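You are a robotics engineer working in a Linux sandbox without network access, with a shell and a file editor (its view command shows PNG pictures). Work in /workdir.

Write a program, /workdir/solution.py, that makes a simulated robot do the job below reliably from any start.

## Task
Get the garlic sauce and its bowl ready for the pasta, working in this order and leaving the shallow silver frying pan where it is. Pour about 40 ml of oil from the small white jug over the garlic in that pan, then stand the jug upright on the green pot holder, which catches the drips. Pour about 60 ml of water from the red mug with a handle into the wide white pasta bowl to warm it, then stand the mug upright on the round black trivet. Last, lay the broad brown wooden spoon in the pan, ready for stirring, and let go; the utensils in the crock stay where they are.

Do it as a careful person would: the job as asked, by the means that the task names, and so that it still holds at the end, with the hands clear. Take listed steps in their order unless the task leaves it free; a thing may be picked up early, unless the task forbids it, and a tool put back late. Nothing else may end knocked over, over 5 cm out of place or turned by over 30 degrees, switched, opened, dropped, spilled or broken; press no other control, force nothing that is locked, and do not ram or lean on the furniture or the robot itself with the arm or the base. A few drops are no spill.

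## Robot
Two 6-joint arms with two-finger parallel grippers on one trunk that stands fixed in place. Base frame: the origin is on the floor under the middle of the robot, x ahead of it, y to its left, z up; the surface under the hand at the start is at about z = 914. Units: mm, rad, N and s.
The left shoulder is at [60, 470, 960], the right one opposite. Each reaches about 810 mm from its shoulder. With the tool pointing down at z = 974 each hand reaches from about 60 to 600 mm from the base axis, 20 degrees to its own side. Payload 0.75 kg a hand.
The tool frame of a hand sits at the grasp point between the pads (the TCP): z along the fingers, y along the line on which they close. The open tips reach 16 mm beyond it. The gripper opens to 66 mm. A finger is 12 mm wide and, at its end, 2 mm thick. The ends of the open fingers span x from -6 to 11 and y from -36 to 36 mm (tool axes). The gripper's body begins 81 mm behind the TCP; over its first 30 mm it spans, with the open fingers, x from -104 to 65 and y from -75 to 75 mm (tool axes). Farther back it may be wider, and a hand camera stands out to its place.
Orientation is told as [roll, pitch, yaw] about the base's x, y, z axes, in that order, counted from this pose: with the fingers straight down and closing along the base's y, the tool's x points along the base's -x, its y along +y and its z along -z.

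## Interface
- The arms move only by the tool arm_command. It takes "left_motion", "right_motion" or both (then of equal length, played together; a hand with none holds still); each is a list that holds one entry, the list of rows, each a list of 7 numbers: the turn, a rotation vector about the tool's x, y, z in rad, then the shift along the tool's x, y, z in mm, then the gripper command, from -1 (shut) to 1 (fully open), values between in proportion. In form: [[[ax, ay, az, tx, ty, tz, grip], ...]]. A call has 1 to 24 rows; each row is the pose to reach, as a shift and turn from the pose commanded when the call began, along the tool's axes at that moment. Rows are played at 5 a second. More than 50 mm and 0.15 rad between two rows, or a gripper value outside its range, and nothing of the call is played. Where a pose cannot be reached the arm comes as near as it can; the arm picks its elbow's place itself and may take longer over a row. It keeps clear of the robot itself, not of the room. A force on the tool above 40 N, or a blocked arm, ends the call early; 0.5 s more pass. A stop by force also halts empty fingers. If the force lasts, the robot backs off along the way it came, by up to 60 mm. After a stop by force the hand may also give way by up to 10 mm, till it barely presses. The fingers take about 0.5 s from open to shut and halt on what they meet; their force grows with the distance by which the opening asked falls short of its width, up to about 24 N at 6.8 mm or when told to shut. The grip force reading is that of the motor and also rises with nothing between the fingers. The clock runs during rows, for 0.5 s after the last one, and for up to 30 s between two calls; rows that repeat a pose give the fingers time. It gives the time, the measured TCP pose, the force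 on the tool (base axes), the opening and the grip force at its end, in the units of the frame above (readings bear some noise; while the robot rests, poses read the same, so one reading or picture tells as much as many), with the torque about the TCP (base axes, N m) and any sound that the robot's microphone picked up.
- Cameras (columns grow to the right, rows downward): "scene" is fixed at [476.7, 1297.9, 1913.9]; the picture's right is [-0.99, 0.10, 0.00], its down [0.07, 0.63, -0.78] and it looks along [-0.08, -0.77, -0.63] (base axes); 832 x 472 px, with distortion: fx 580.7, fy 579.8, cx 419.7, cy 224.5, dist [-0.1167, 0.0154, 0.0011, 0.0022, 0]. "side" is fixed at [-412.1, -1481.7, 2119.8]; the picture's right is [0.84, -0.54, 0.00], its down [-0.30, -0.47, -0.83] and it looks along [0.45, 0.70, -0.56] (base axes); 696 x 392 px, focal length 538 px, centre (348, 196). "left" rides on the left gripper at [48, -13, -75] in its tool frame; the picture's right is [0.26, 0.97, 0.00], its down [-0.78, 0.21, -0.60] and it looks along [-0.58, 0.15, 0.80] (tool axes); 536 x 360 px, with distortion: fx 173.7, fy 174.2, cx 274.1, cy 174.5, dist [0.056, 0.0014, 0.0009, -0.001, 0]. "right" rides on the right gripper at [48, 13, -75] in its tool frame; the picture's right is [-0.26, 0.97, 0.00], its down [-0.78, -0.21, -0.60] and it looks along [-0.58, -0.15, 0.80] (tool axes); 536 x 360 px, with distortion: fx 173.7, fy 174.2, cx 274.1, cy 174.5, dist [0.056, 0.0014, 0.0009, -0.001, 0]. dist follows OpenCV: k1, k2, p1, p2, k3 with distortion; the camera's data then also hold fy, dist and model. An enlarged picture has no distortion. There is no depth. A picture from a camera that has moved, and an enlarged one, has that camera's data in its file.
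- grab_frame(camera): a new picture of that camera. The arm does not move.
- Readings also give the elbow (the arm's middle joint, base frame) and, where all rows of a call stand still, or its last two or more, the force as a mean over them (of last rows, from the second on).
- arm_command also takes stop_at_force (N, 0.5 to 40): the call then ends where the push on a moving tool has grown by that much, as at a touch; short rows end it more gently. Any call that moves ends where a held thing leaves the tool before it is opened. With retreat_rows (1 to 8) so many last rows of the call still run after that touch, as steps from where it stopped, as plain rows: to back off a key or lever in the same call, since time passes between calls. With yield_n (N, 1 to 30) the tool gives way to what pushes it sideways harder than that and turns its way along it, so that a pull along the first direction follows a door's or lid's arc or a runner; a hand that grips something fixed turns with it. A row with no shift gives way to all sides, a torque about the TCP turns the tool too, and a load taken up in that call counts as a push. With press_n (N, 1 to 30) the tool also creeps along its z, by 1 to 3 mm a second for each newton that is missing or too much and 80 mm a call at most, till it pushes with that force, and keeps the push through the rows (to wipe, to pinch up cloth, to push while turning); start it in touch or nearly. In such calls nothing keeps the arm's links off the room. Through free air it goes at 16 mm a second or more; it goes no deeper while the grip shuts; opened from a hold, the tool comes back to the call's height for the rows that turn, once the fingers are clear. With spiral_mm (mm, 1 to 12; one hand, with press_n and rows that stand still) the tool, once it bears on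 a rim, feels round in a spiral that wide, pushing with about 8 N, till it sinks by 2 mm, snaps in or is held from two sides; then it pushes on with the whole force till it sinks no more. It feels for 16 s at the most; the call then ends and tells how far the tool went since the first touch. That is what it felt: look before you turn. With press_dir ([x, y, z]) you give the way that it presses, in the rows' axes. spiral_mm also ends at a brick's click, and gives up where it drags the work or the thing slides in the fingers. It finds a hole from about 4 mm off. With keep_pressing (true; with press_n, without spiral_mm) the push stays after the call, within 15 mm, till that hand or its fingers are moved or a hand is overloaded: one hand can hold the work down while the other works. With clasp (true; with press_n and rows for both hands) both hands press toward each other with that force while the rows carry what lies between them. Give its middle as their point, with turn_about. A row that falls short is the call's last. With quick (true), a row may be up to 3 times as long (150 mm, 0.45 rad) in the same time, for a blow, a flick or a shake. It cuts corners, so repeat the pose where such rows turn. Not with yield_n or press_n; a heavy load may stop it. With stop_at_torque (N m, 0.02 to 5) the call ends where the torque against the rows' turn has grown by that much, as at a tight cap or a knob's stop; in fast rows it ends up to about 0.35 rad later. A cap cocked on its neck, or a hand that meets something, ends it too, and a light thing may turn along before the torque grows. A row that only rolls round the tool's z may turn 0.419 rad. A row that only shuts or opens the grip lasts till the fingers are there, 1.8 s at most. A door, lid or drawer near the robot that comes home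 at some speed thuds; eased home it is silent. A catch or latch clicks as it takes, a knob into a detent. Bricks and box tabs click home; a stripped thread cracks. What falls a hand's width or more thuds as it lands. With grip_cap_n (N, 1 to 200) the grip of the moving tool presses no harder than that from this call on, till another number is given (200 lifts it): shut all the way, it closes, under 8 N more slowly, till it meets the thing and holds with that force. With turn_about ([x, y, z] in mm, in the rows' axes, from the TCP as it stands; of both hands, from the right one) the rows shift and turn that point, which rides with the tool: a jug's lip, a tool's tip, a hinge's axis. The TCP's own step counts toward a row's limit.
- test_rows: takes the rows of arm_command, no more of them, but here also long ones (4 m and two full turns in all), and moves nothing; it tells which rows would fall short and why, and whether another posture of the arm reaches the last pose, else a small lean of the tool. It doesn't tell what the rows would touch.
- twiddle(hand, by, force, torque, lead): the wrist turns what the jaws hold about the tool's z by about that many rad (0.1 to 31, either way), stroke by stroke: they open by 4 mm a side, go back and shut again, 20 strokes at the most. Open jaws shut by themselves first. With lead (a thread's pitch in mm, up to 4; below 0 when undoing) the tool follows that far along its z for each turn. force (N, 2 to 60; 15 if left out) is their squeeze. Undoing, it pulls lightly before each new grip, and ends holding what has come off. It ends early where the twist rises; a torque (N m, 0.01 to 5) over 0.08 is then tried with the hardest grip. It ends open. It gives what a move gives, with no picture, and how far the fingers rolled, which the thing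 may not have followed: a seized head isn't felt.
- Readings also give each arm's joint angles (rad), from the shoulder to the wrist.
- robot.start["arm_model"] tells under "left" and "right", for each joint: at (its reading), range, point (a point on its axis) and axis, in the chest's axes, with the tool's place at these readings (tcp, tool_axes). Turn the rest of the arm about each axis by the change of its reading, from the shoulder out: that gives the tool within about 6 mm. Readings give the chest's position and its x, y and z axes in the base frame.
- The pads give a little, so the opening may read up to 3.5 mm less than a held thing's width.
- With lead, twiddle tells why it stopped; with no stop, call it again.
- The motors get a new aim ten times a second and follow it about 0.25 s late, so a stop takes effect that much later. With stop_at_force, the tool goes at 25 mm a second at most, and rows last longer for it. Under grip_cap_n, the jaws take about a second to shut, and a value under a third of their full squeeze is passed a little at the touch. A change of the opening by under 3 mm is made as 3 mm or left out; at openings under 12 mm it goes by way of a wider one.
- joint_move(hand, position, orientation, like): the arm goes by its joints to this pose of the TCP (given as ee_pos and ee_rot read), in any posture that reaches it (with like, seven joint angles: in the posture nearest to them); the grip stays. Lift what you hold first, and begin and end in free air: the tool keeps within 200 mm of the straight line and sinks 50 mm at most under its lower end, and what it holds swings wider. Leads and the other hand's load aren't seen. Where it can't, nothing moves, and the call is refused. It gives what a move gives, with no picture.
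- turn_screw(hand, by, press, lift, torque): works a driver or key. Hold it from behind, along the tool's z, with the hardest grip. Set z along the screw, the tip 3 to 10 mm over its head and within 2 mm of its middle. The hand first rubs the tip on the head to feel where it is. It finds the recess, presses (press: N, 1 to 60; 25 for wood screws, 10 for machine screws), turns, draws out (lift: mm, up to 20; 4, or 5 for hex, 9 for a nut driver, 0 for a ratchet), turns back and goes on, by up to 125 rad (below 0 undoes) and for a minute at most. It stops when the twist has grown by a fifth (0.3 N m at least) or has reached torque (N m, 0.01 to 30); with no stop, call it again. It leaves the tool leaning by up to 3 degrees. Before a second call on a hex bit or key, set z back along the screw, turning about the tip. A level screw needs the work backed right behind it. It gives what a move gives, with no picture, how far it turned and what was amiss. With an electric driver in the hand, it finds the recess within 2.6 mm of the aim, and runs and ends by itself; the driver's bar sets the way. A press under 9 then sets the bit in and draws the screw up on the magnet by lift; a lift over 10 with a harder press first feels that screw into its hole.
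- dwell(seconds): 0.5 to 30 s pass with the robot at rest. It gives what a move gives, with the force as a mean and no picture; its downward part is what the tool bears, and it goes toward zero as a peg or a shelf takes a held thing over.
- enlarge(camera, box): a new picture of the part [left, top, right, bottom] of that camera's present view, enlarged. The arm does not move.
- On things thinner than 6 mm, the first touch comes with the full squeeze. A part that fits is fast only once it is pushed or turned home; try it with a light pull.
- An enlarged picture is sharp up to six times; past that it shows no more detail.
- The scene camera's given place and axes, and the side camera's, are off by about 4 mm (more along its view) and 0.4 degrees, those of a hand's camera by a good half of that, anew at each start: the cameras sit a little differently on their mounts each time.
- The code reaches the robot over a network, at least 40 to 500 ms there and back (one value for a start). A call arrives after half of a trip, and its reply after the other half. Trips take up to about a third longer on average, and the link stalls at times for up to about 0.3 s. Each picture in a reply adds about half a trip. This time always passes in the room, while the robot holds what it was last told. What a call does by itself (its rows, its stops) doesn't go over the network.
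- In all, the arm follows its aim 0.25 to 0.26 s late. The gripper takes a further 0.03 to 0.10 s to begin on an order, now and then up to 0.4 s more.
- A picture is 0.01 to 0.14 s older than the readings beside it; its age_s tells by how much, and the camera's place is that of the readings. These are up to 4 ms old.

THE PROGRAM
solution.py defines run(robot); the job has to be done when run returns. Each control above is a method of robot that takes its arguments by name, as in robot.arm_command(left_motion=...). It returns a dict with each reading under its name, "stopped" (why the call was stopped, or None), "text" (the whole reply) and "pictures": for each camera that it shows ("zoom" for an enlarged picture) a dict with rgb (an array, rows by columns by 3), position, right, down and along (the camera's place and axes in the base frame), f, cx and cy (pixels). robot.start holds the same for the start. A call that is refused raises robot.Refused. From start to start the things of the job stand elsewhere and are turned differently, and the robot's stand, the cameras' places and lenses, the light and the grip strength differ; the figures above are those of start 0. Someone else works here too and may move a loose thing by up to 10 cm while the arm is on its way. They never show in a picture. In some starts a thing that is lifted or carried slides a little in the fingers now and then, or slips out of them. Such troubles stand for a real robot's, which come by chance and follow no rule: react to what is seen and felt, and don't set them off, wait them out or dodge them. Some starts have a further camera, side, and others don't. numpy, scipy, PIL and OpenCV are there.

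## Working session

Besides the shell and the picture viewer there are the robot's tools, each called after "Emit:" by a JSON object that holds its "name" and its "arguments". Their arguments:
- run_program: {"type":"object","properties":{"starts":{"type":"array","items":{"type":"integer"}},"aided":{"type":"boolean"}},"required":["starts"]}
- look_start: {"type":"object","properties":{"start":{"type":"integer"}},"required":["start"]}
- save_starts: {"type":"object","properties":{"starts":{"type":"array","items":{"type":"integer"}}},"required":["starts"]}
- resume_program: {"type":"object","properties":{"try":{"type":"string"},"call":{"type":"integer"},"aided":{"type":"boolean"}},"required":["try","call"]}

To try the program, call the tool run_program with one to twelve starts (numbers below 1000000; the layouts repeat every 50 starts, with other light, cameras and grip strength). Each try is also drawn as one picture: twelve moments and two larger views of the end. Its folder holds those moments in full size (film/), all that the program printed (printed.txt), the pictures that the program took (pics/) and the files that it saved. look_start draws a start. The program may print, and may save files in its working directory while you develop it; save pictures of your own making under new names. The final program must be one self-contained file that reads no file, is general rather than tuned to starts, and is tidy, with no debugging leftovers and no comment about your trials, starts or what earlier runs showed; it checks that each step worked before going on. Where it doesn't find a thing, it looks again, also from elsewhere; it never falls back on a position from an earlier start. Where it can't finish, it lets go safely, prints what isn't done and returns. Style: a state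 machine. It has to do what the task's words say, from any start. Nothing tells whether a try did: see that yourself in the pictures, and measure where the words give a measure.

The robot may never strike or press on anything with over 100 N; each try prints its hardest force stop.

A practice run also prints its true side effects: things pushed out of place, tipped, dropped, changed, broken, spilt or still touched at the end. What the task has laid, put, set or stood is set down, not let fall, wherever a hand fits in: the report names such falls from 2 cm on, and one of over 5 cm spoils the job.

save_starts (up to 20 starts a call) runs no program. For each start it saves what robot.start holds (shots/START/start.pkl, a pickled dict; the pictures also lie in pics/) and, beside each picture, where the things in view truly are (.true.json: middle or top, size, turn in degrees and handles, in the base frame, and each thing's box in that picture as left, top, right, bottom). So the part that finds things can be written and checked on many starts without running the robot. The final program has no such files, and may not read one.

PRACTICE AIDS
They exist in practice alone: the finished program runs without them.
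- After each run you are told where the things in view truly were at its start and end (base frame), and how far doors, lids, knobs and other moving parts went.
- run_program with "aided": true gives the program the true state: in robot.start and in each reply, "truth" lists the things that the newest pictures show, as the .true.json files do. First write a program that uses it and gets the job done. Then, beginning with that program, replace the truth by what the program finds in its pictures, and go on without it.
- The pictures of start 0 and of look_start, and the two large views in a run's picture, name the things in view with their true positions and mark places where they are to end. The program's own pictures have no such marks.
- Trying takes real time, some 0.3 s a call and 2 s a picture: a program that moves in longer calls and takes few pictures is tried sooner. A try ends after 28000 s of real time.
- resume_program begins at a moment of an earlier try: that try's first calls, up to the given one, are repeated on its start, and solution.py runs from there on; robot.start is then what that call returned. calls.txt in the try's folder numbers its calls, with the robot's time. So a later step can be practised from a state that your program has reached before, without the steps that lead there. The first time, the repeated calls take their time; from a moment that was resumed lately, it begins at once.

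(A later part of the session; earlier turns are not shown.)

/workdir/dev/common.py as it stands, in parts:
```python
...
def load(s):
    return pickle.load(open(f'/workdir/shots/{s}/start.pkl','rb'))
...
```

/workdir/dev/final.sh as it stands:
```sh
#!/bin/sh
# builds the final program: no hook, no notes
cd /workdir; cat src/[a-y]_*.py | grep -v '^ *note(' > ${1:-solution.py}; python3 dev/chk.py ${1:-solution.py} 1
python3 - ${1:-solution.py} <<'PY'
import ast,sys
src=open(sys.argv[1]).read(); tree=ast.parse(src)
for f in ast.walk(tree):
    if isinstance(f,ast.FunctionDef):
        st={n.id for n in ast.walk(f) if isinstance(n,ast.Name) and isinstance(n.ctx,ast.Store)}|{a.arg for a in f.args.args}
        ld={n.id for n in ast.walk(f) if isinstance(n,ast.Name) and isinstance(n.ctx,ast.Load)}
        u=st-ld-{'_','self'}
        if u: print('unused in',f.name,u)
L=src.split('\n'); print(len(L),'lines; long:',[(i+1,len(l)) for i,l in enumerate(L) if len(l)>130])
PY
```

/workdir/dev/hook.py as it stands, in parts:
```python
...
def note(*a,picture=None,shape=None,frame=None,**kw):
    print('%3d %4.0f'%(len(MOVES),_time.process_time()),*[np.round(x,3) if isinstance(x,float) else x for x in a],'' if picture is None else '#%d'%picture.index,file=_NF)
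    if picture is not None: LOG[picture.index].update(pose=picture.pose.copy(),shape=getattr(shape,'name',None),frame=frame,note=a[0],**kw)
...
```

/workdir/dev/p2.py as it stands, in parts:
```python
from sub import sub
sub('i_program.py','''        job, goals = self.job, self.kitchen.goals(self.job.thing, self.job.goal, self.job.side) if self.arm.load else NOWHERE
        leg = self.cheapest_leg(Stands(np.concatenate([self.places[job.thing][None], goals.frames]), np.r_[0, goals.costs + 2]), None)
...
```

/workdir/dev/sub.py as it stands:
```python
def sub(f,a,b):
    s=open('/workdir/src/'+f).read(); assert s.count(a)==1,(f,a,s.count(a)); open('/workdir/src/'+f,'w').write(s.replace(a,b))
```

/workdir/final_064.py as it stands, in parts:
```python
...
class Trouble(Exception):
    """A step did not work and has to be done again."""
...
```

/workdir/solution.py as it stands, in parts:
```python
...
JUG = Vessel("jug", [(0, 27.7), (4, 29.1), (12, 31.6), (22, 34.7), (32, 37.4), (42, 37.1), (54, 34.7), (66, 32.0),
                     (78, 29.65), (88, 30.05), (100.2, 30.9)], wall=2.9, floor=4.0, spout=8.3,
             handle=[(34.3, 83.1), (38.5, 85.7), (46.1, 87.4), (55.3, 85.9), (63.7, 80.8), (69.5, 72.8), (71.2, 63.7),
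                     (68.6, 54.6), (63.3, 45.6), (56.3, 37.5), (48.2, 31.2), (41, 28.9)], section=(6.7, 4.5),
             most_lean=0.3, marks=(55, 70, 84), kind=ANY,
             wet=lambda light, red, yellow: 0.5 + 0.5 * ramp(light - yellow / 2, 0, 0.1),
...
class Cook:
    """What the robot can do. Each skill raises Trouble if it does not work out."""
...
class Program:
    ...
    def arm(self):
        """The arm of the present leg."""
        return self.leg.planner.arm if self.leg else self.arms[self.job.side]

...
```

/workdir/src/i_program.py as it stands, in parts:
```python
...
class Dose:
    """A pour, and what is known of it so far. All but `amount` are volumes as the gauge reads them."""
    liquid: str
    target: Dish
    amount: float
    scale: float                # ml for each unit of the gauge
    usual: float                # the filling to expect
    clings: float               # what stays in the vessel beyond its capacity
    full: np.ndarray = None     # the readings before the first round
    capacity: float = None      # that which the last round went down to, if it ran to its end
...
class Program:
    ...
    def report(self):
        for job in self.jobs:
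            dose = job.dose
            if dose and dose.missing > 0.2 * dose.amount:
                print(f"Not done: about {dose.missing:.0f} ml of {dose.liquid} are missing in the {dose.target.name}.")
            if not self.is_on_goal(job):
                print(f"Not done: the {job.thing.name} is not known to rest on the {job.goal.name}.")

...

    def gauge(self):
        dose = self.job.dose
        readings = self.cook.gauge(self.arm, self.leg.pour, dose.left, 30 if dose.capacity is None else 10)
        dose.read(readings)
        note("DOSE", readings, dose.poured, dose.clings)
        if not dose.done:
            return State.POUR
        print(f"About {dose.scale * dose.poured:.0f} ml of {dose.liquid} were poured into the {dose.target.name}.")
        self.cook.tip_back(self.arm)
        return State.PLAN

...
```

```bash
cd /workdir; cat src/e_arm.py; cat runs/065_start504/printed.txt; tail -25 runs/065_start504/calls.txt | cut -c1-200
```

```text
# ---------------------------------------------------------------- arms

class Link:
    """The robot and its newest readings."""

    def __init__(self, robot):
        self.robot, self.readings = robot, robot.start

    def move(self, control, **arguments):
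        self.readings = getattr(self.robot, control)(**arguments)
        return self.readings.get("stopped") or ("fell short" if "hand out of reach" in self.readings["text"] else None)

    def picture(self, camera, box=None):
        reply = self.robot.grab_frame(camera=camera) if box is None else self.robot.enlarge(camera=camera, box=box)
        return Picture(reply["pictures"][camera if box is None else "zoom"])


def box_around(picture, points, margin):
    pixels = picture.project(points)
    corners = np.clip([pixels.min(0) - margin, pixels.max(0) + margin], [[0, 0], [20, 20]], [picture.size - 20, picture.size])
    return corners.astype(int).ravel().tolist()


Load = namedtuple("Load", "thing in_tool firm", defaults=(False,))


class Arm:
    """One arm, commanded in true poses. The joints read wrong by constant offsets, which it learns from pictures."""
    ERROR_SPREAD = np.r_[[0.05] * 6, [0.008] * 3, [3.0] * 3, [4.0] * 3]    # joints, tool turn, tool shift, base shift

    def __init__(self, link, side):
        self.link, self.side, self.grip, self.load = link, side, 1.0, None
        self.errors, self.sightings, self.line_views = np.zeros(15), [], []
        self.view = Picture(link.readings["pictures"][side])
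        self.command = self.read_pose
        self.mount = inv(self.read_pose) @ self.view.pose
        self.pinches = cache(lambda thing: (rim_pinches(thing, self.mount[:3, 3]) if isinstance(thing, Vessel)
                                            else edge_pinches(thing)))

    @property
    def read_pose(self):
        angles, position = (self.link.readings[f"{self.side}_ee_{key}"] for key in ("rot", "pos"))
        return pose(Rotation.from_euler("xyz", angles).as_matrix() @ DOWN, position)

    @property
    def joints(self):
        coarse = np.delete(np.array(self.link.readings[f"{self.side}_joint angles"], float), 2)
        fine = inverse_kinematics(self.side, self.read_pose, np.zeros(6))[0]
        return fine if abs(fine - coarse).max() < 0.03 else coarse

    @property
    def gap(self):
        return self.link.readings[f"{self.side}_finger_gap"]

    @property
    def tool(self):
        return self.tool_at(self.joints)

    @property
    def carried(self):
        """The pose of what the hand holds."""
        return self.tool @ self.load.in_tool

    def tool_at(self, joints, errors=None):
        errors = self.errors if errors is None else errors
        tool = forward_kinematics(self.side, joints + errors[..., :6])[0] @ pose(rot(errors[..., 6:9]), errors[..., 9:12])
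        return shifted(tool, errors[..., 12:])

    def joints_for(self, tools):
        ideal = shifted(tools, -self.errors[12:]) @ inv(pose(rot(self.errors[6:9]), self.errors[9:12]))
        return inverse_kinematics(self.side, ideal, self.errors[:6])

    def load_clouds(self):
        return [apply(self.carried, 1.2 * self.load.thing.skin - 0.2 * self.load.thing.middle)] if self.load else []

    def clouds(self):
        """Clouds of points whose hulls cover the arm and what it holds."""
        ball = unit(np.array([corner for corner in product((-1, 0, 1), repeat=3) if any(corner)]))
        (shoulder, elbow, wrist), tool = forward_kinematics(self.side, self.joints)[1], self.tool
        links = [np.vstack([shoulder + 90 * ball, elbow + 70 * ball]), np.vstack([elbow + 60 * ball, wrist + 50 * ball])]
        return links + [apply(tool, centre) + (radius + 11) * ball for *centre, radius in HAND_BALLS] + self.load_clouds()

    # learning the errors

    def sight(self, picture, seen, known, doubt):
        """Learn from a frame that lies at `known` and showed at `seen` in this picture."""
        self.sightings.append((self.joints, self.mount @ inv(picture.pose) @ seen, known, np.asarray(doubt, float)))
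        self.fit_errors()

    def sight_lines(self, picture):
        lines, lengths = straight_lines(picture)
        self.line_views.append((self.joints, lines, line_spread(lengths)))

    def sight_fingertips(self, pictures):
        """Correct the camera's place on the hand. The brightest of several pictures shows the dark fingers alone."""
        merged = Picture(self.link.robot.start["pictures"][self.side])
        merged.rgb, merged.pose = np.max([picture.rgb for picture in pictures], axis=0), self.mount
        fit = fit_shape(merged, Fingertips, np.eye(4), 2.5 * np.eye(6)[3:])
        note("fingertips", fit.support, fit.pose[:3, 3], (inv(fit.pose) @ self.mount)[:3, 3])
        if fit.support > 0.35:
            self.mount = inv(fit.pose) @ self.mount

    def search_errors(self):
        """Find the offsets that make the room's edges run along its three directions in all views."""
        random = np.random.default_rng(0)
        trials = random.normal(size=(4000, 15)) * self.ERROR_SPREAD
        for blur in (0.04, 0.025, 0.015, 0.01, 0.005):
            score = -1.5 * ((trials / self.ERROR_SPREAD) ** 2).sum(1)
            for joints, lines, spread in self.line_views:
                misses = line_errors(lines, (self.tool_at(joints, trials) @ self.mount)[:, :3, :3])
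                score += (np.exp(-0.5 * misses ** 2 / (spread ** 2 + blur ** 2)) / np.sqrt(spread / 0.02)).sum(1)
            best = trials[np.argsort(-score)[:30]]
            trials = np.vstack([best, np.repeat(best, 30, 0) + random.normal(size=(900, 15)) * self.ERROR_SPREAD * blur * 10])
        self.errors = np.r_[best[0, :9], np.zeros(6)]
        self.fit_errors()

    def fit_errors(self):
        def residuals(scaled):
            errors = scaled * self.ERROR_SPREAD
            parts = [scaled]
            for joints, lines, spread in self.line_views:
                tool = self.tool_at(joints, errors)
                misses = line_errors(lines, (tool @ self.mount)[:3, :3]) / spread
                parts += [0.4 * misses / np.sqrt(1 + misses ** 2 / 2), (tool - self.tool_at(joints, 0 * errors))[:3, 3] / 20]
            for joints, in_tool, known, doubt in self.sightings:
                misses = difference(self.tool_at(joints, errors) @ in_tool, known) / doubt
                parts.append(misses / np.sqrt(1 + (misses ** 2).sum() / 25))
            return np.concatenate(parts)

        self.errors = least_squares(residuals, self.errors / self.ERROR_SPREAD, max_nfev=25).x * self.ERROR_SPREAD

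    # pictures

    def picture(self, points=None):
        """A picture from the hand at its true pose; with points, an enlarged one around them."""
        tool, gap = self.tool, self.gap
        self.view.pose = tool @ self.mount
        picture = self.link.picture(self.side, None if points is None else box_around(self.view, points, 14))
        picture.pose = self.view.pose
        picture.hidden = lambda p: behind_fingers(apply(inv(tool), p), self.mount[:3, 3], gap)
        return picture

    def overview(self):
        """A picture from the hand for finding things beyond the fingers and their load."""
        picture = self.picture()
        fingers = [[(x, side * (self.gap / 2 + y), z) for z, width, *faces in FINGER for x in (-width, width) for y in faces]
                   for side in (1, -1)]
        picture.cover([apply(self.tool, finger) for finger in fingers] + self.load_clouds())
        picture.closer = self.picture
        return picture

    # motion

    def swing(self, joints, halvings=3):
        """Go by the joints to a posture, through free air. A long or refused swing is made in halves."""
        start, stopped = self.joints, "the way is too long"
        if abs(joints - start)[0] < 1.3 or not halvings:
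            goal = forward_kinematics(self.side, joints)[0]
            angles = Rotation.from_matrix(goal[:3, :3] @ DOWN).as_euler("xyz")
            try:
                stopped = self.link.move("joint_move", hand=self.side, position=goal[:3, 3].tolist(),
                                         orientation=angles.tolist(), like=np.insert(joints, 2, 0).tolist())
                self.command, halvings = self.read_pose if stopped else goal, 0
            except self.link.robot.Refused as refusal:
                stopped = str(refusal)
        if halvings:
            self.swing((start + joints) / 2, halvings - 1)
            self.swing(joints, halvings - 1)
        elif stopped:
            raise Trouble(f"the {self.side} arm did not get through: {stopped}")

    def play(self, commands):
        """Play commanded poses as rows, to their end."""
        rows, last = [], self.command
        for command in commands:
            rows += list(between(last, command, 48, 0.145))
            last = command
        for first in range(0, len(rows), 24):
            steps = inv(self.command) @ np.array(rows[first:first + 24])
            motion = np.column_stack([rotvec(steps[:, :3, :3]), steps[:, :3, 3], np.full(len(steps), self.grip)])
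            stopped = self.link.move("arm_command", **{f"{self.side}_motion": [motion.tolist()]})
            self.command = self.read_pose if stopped else self.command @ steps[-1]
            if stopped:
                raise Trouble(f"the {self.side} arm {stopped}")

    def friction(self, joints):
        """How far the aim has to lead each joint to move it one way and the other: most where it lifts the arm."""
        length, loaded = lever(self.side, joints), isinstance(self.load and self.load.thing, Vessel)
        weight = np.array([0, length / 900, 0.2, 0, 0, 0]) * loaded
        raising = 1.0 if loaded and length > LONGEST_LEVER + 10 else 0.55 + 0.0054 * length
        return (np.radians([-0.2, -raising, -0.85, -0.2, -0.35, -0.15] - weight),
                np.radians([0.2, 0.1, 0.15, 0.2, 0.25, 0.15] - weight))

    def follow(self, tools, extra=0.0):
        """Lead the tool through true poses, one a row."""
        path, slack = self.joints_for(np.asarray(tools))
        steps = np.diff(np.vstack([self.joints, path]), axis=0)
        if slack.min() < -0.06 or abs(steps).max() > 1.0:
            raise Trouble(f"the way is out of the {self.side} arm's reach")
        lead, aims = wrap(inverse_kinematics(self.side, self.command, np.zeros(6))[0] - self.joints), []
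        for joints, step in zip(path, steps):
            lead = np.clip(lead + 8 * step, *self.friction(joints))
            aims.append(np.clip(joints + lead + extra, JOINT_MIN, JOINT_MAX))
        self.play(forward_kinematics(self.side, np.array(aims))[0])

    def bear(self, tools, rad):
        """Lead the tool through true poses, but higher where the arm is stretched, by steps of so many rad.

        Shoulder and elbow then never turn against each other there, which would read as a force and stop the arm.
        """
        tools, way = np.concatenate([self.tool[None], tools]), []
        path = self.joints_for(tools)[0]
        for stretched, rows in groupby(range(len(path)), lambda row: path[row, 2] < 1.0):
            rows = list(rows)
            part = tools[rows]
            if stretched and len(rows) > 1:
                corner = path[rows, 1:3].min(0) - 0.02
                up, down = (np.linspace(end, corner, int(max(end - corner) / rad) + 2) for end in path[[rows[0], rows[-1]], 1:3])
                rows, pairs = rows[:1] * len(up) + rows + rows[-1:] * len(down), np.vstack([up, [corner] * len(rows), down[::-1]])
                postures = np.array([path[rows], np.column_stack([path[rows, 0], pairs, path[rows, 3:]])]) + self.errors[:6]
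                higher = shifted(tools[rows], np.diff(forward_kinematics(self.side, postures)[1][..., 2, :], axis=0)[0])
                joints, slack = self.joints_for(higher)
                part = higher if slack.min() > 0.02 and abs(joints - path[rows]).max() < 1 else part
            way += list(part)
        self.follow(way[1:])

    def go(self, tools, mm=25, rad=0.1):
        """Straight moves through true poses."""
        way = [self.tool]
        for tool in np.reshape(tools, (-1, 4, 4)):
            way += list(between(way[-1], tool, mm, rad))
        self.follow(way[1:])

    def settle(self, tool, mm=2.0, rad=0.012):
        """Make up for what the soft joints still miss, until the tool rests at the pose."""
        extra = np.zeros(6)
        for _ in range(3):
            miss = difference(self.tool, tool)
            if norm(miss[3:]) < mm and norm(miss[:3]) < rad:
                break
            extra = extra + np.clip(0.6 * (self.joints_for(tool)[0] - self.joints), -0.01, 0.01)
            self.follow([tool] * 2, extra)

    def set_grip(self, opening, rows=3):
        self.grip = float(np.clip(opening / 33 - 1, -1, 1))
        self.play([self.command] * rows)


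CARRY: the left arm stopped in row 6 (left hand): the held thing left the tool; the commanded pose is now the measured one
SURVEY: the jug was not found
SURVEY: the jug was not found
SURVEY: the jug was not found
Not done: about 43 ml of oil are missing in the pan.
Not done: the jug is not known to rest on the pot holder.
Not done: about 62 ml of water are missing in the bowl.
Not done: the mug is not known to rest on the trivet.
Not done: the spoon is not known to rest on the pan.
449 335.1 s enlarge
450 335.7 s enlarge
451 336.1 s enlarge
452 336.5 s enlarge
453 337.0 s enlarge
454 337.4 s enlarge
455 337.8 s enlarge
456 338.3 s enlarge
457 340.1 s joint_move
458 340.1 s grab_frame
459 340.2 s grab_frame
460 340.3 s grab_frame
461 342.1 s enlarge
462 342.6 s enlarge
463 343.1 s enlarge
464 343.6 s enlarge
465 344.0 s enlarge
466 344.5 s enlarge
467 344.9 s enlarge
468 345.3 s enlarge
469 345.8 s enlarge
470 346.1 s enlarge
471 346.6 s enlarge
472 349.0 s joint_move
473 350.9 s joint_move
```

```bash
cd /workdir; grep -n "class Trouble" -B2 -A 12 solution.py; grep -n "def read_filling" -A 22 solution.py; grep -n "def filling_scores" -A 32 solution.py; sed -n 1,40p solution.py; cat dev/sub.py
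```

```text
23-
24-
25:class Trouble(Exception):
26-    """A step did not work and has to be done again."""
27-    weight = 1
28-
29-
30-class NotFound(Trouble):
31-    """A thing showed from none of the lookouts."""
32-    weight = 4
33-
34-
35-# ---------------------------------------------------------------- geometry
36-
37-def rot(vector):
819:def read_filling(scores, expected, doubt):
820-    """The volume that each picture's scores show near the one that they agree on; NaN where a picture shows none."""
821-    blur = np.exp(-0.5 * ((VOLUMES[:, None] - VOLUMES) / 4) ** 2)
822-    agreed = np.mean([(blur * row).max(1) for row in scores], axis=0) * np.exp(-0.1 * ((VOLUMES - expected) / doubt) ** 2)
823-    near = np.array(scores) * np.exp(-0.5 * ((VOLUMES - VOLUMES[agreed.argmax()]) / 10) ** 2)
824-    return np.where(near.max(1) > 0.17, VOLUMES[near.argmax(1)], np.nan)
825-
826-
827-# ---------------------------------------------------------------- arms
828-
829-class Link:
830-    """The robot and its newest readings."""
831-
832-    def __init__(self, robot):
833-        self.robot, self.readings = robot, robot.start
834-
835-    def move(self, control, **arguments):
836-        self.readings = getattr(self.robot, control)(**arguments)
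837-        return self.readings.get("stopped") or ("fell short" if "hand out of reach" in self.readings["text"] else None)
838-
839-    def picture(self, camera, box=None):
840-        reply = self.robot.grab_frame(camera=camera) if box is None else self.robot.enlarge(camera=camera, box=box)
841-        return Picture(reply["pictures"][camera if box is None else "zoom"])
796:def filling_scores(picture, vessel, frame):
797-    """For each of VOLUMES, how clearly the picture shows the edge that so much liquid would draw on the inner wall."""
798-    wall, up = vessel.inner_wall(np.arange(vessel.floor + 2, vessel.height - 4, 0.4)[:, None], around(120)), frame[2, :3]
799-    shown = vessel.open_to(wall[::5], apply(inv(frame), picture.eye)) & picture.shows(apply(frame, wall[::5]))
800-    shown = np.repeat(shown, 5, 0)[:len(wall)]
801-    if not shown.any():
802-        return 0 * VOLUMES
803-    facing = np.cross(np.gradient(wall, axis=1), np.gradient(wall, axis=0))[shown]
804-    level = np.cross(up, facing)
805-    pixels, normals = picture.normals(moved(outline_of(wall[shown], level, unit(np.cross(facing, level))), frame))
806-
807-    def step(way):
808-        taps = [np.sign(k) * picture.sample(picture.colour, (pixels + k * way + j * way[:, ::-1] * [1, -1])[None])[0]
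809-                for k in (-3, -1.5, 1.5, 3) for j in (-3, 0, 3)]
810-        return 2 * np.mean(taps, axis=0)
811-
812-    across, along = step(normals), step(normals[:, ::-1] * [1, -1])
813-    size = norm(across, axis=1)
814-    strength = np.clip((size - 1.5 * norm(along, axis=1)) / (size + 0.06), 0, 1) * vessel.wet(*across.T)
815-    nearness = np.maximum(1 - abs(VOLUMES[:, None] - vessel.volumes(up, wall[shown] @ up)) / 2, 0)
816-    return nearness @ strength / (nearness.sum(1) + 15)
817-
818-
819-def read_filling(scores, expected, doubt):
820-    """The volume that each picture's scores show near the one that they agree on; NaN where a picture shows none."""
821-    blur = np.exp(-0.5 * ((VOLUMES[:, None] - VOLUMES) / 4) ** 2)
822-    agreed = np.mean([(blur * row).max(1) for row in scores], axis=0) * np.exp(-0.1 * ((VOLUMES - expected) / doubt) ** 2)
823-    near = np.array(scores) * np.exp(-0.5 * ((VOLUMES - VOLUMES[agreed.argmax()]) / 10) ** 2)
824-    return np.where(near.max(1) > 0.17, VOLUMES[near.argmax(1)], np.nan)
825-
826-
827-# ---------------------------------------------------------------- arms
828-
"""Oil over the garlic, water into the pasta bowl, wooden spoon into the pan.

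Lengths are in mm, angles in rad, volumes in ml. A pose is a 4 x 4 matrix in the base frame.
"""
from collections import Counter, namedtuple
from contextlib import suppress
from copy import copy
from dataclasses import dataclass
from enum import Enum, auto
from functools import cache, cached_property, partial
from itertools import groupby, islice, product

import cv2
import numpy as np
from scipy.interpolate import CubicSpline, PchipInterpolator
from scipy.optimize import least_squares
from scipy.spatial.transform import Rotation

COUNTER, PLATE = 914.0, 833.0    # heights of the worktop and of the plate between the arms
X, Y, Z = np.eye(3)
inv = np.linalg.inv
norm = np.linalg.norm


class Trouble(Exception):
    """A step did not work and has to be done again."""
    weight = 1


class NotFound(Trouble):
    """A thing showed from none of the lookouts."""
    weight = 4


# ---------------------------------------------------------------- geometry

def rot(vector):
    vector = np.asarray(vector, float)
    return Rotation.from_rotvec(vector.reshape(-1, 3)).as_matrix().reshape(vector.shape + (3,))

def sub(f,a,b):
    s=open('/workdir/src/'+f).read(); assert s.count(a)==1,(f,a,s.count(a)); open('/workdir/src/'+f,'w').write(s.replace(a,b))
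```

```bash
cd /workdir/dev; python3 - <<'E'
from sub import sub
sub('i_program.py','''            if dose and dose.missing > 0.2 * dose.amount:
                print(f"Not done: about {dose.missing:.0f} ml of {dose.liquid} are missing in the {dose.target.name}.")
''','''            if dose and abs(dose.given - dose.amount) > 0.2 * dose.amount:
                print(f"Not done: about {dose.given:.0f} ml of {dose.liquid}, not {dose.amount}, are in the {dose.target.name}.")
''')
sub('i_program.py','''    @property
    def missing(self):
''','''    @property
    def given(self):
        return self.scale * self.poured

    @property
    def missing(self):
''')
sub('i_program.py','''All but `amount` are volumes as the gauge reads them."""''','''All but `amount` and `given` are volumes as the gauge reads them."""''')
sub('i_program.py','''        print(f"About {dose.scale * dose.poured:.0f} ml of''','''        print(f"About {dose.given:.0f} ml of''')
sub('i_program.py','''    def gauge(self):
        dose = self.job.dose
        readings = self.cook.gauge(self.arm, self.leg.pour, dose.left, 30 if dose.capacity is None else 10)
''','''    def gauge(self):
        """Read the filling. If it does not show before the first round, the vessel is levelled and brought up anew."""
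        dose = self.job.dose
        readings = self.cook.gauge(self.arm, self.leg.pour, dose.left, 30 if dose.capacity is None else 10)
        if dose.full is None and np.isnan(readings).all():
            if self.setbacks[self.job.thing] < self.PATIENCE / 3:
                raise Trouble(f"the level of the {dose.liquid} does not show")
            print(f"Not measured: the {dose.liquid} is poured as from a usual filling.")
''')
E
./final.sh /workdir/final_067.py; cd /workdir; diff final_064.py final_067.py; ls dev/*.sh; cat dev/build.sh 2>/dev/null
```

```text
unused {'run'}
unused methods {'give_up', 'plan', 'recover', 'survey', '__init__'}
unused attrs set()
unused in patch {'eye'}
unused in outline {'eye'}
unused in outline {'eye'}
unused in outline {'eye'}
2135 lines; long: []
1843c1843
<     """A pour, and what is known of it so far. All but `amount` are volumes as the gauge reads them."""
---
>     """A pour, and what is known of it so far. All but `amount` and `given` are volumes as the gauge reads them."""
1856a1857,1860
>     def given(self):
>         return self.scale * self.poured
> 
>     @property
1930,1931c1934,1935
<             if dose and dose.missing > 0.2 * dose.amount:
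<                 print(f"Not done: about {dose.missing:.0f} ml of {dose.liquid} are missing in the {dose.target.name}.")
---
>             if dose and abs(dose.given - dose.amount) > 0.2 * dose.amount:
>                 print(f"Not done: about {dose.given:.0f} ml of {dose.liquid}, not {dose.amount}, are in the {dose.target.name}.")
2028a2033
>         """Read the filling. If it does not show before the first round, the vessel is levelled and brought up anew."""
2030a2036,2039
>         if dose.full is None and np.isnan(readings).all():
>             if self.setbacks[self.job.thing] < self.PATIENCE / 3:
>                 raise Trouble(f"the level of the {dose.liquid} does not show")
>             print(f"Not measured: the {dose.liquid} is poured as from a usual filling.")
2034c2043
<         print(f"About {dose.scale * dose.poured:.0f} ml of {dose.liquid} were poured into the {dose.target.name}.")
---
>         print(f"About {dose.given:.0f} ml of {dose.liquid} were poured into the {dose.target.name}.")
dev/final.sh
dev/mk.sh
dev/nn.sh
dev/ss.sh
dev/sum6.sh
```

```bash
cd /workdir; cp final_067.py solution.py; cat >> solution.py <<'E'


_gauge = Cook.gauge
_count = Counter()


def _blind(self, arm, pour, expected, doubt):
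    readings = _gauge(self, arm, pour, expected, doubt)
    thing = arm.load.thing
    _count[thing] += 1
    print("TEST gauge", thing.name, readings, self.link.readings["t"])
    return readings * np.nan if _count[thing] <= (5 if thing is JUG else 1) else readings


Cook.gauge = _blind
E
```

```text
(no output)
```

Emit:
{"name": "run_program", "arguments": {"starts": [43], "aided": true}}

```text
start 43: the program ran to its end; ended at 672 s after 584 calls; force stops 0; side effects: none; picture: runs/067_start43/film.png
truly, at the start (base frame, mm): milk jug middle [461.0, 156.0, 964.0], turned 75.0 degrees; frying pan middle [479.0, -192.0, 978.0], turned -118.0 degrees; pot holder middle [460.0, 330.0, 920.0], turned -90.0 degrees; mug middle [608.0, 164.0, 961.0], turned -86.0 degrees; pasta bowl middle [500.0, 597.0, 936.0], turned -89.0 degrees; trivet middle [660.0, 330.0, 923.0], turned -90.0 degrees; wooden spoon middle [638.0, -494.0, 943.0], turned -90.0 degrees; burner grate middle [522.0, -538.0, 922.0], turned -90.0 degrees; front right burner knob middle [353.0, -519.0, 838.0], turned to 0.0 degrees (shut 0.0, open 165.0); back right burner knob middle [353.0, -619.0, 838.0], turned to 0.0 degrees (shut 0.0, open 165.0); oven knob middle [353.0, -317.0, 838.0], turned to 0.0 degrees (shut 0.0, open 265.0); back left burner knob middle [353.0, -15.0, 838.0], turned to 0.0 degrees (shut 0.0, open 165.0)
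truly, at the end (base frame, mm): milk jug middle [448.0, 352.0, 974.0], turned 90.0 degrees; frying pan middle [479.0, -192.0, 978.0], turned -118.0 degrees; pot holder middle [461.0, 329.0, 920.0], turned -90.0 degrees; mug middle [625.0, 327.0, 979.0], turned -90.0 degrees; pasta bowl middle [500.0, 597.0, 936.0], turned -89.0 degrees; trivet middle [660.0, 330.0, 923.0], turned -90.0 degrees; wooden spoon middle [555.0, -155.0, 970.0], turned -59.0 degrees
truly, parts that move: front right burner knob turns from 0 (shut) to 165 (open) degrees: 0 at the start, 0 to 0 on the way, 0 at the end; back right burner knob turns from 0 (shut) to 165 (open) degrees: 0 at the start, 0 to 0 on the way, 0 at the end; oven knob turns from 0 (shut) to 265 (open) degrees: 0 at the start, 0 to 0 on the way, 0 at the end; back left burner knob turns from 0 (shut) to 165 (open) degrees: 0 at the start, 0 to 0 on the way, 0 at the end; front left burner knob turns from 0 (shut) to 165 (open) degrees: 0 at the start, 0 to 0 on the way, 0 at the end; top drawer slides from 0 (shut) to 575 (open) mm: 0 at the start, 0 to 0 on the way, 0 at the end; second drawer slides from 0 (shut) to 575 (open) mm: 0 at the start, 0 to 0 on the way, 0 at the end
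TEST gauge jug [84.5 84.  82. ] 192.5
GAUGE: the level of the oil does not show
TEST gauge jug [84.5 83.  82.5] 217.8
GAUGE: the level of the oil does not show
TEST gauge jug [84.  80.5 82. ] 243.3
GAUGE: the level of the oil does not show
TEST gauge jug [83.  82.5 81.5] 268.7
Not measured: the oil is poured as from a usual filling.
TEST gauge jug [42.5 40.5 43.5] 290.2
TEST gauge jug [36. 38. 39.] 309.5
About 46 ml of oil were poured into the pan.
TEST gauge mug [94.  94.5 93. ] 462.2
GAUGE: the level of the water does not show
TEST gauge mug [92.5 94.  93. ] 480.6
TEST gauge mug [40.5 40.5 41. ] 506.4
TEST gauge mug [35.5 35.  35.5] 528.9
TEST gauge mug [31.5 31.  31. ] 550.7
About 61 ml of water were poured into the bowl.
```

```bash
cd /workdir; cp final_067.py solution.py; rm -rf src_067; cp -r src src_067; md5sum solution.py final_067.py; grep -c "TEST\|_blind\|note(" solution.py; tail -4 solution.py
```

```text
fec0f651cc9655fa5217c45c2f4647aa  solution.py
fec0f651cc9655fa5217c45c2f4647aa  final_067.py
0


def run(robot):
    Program(robot).run()
```

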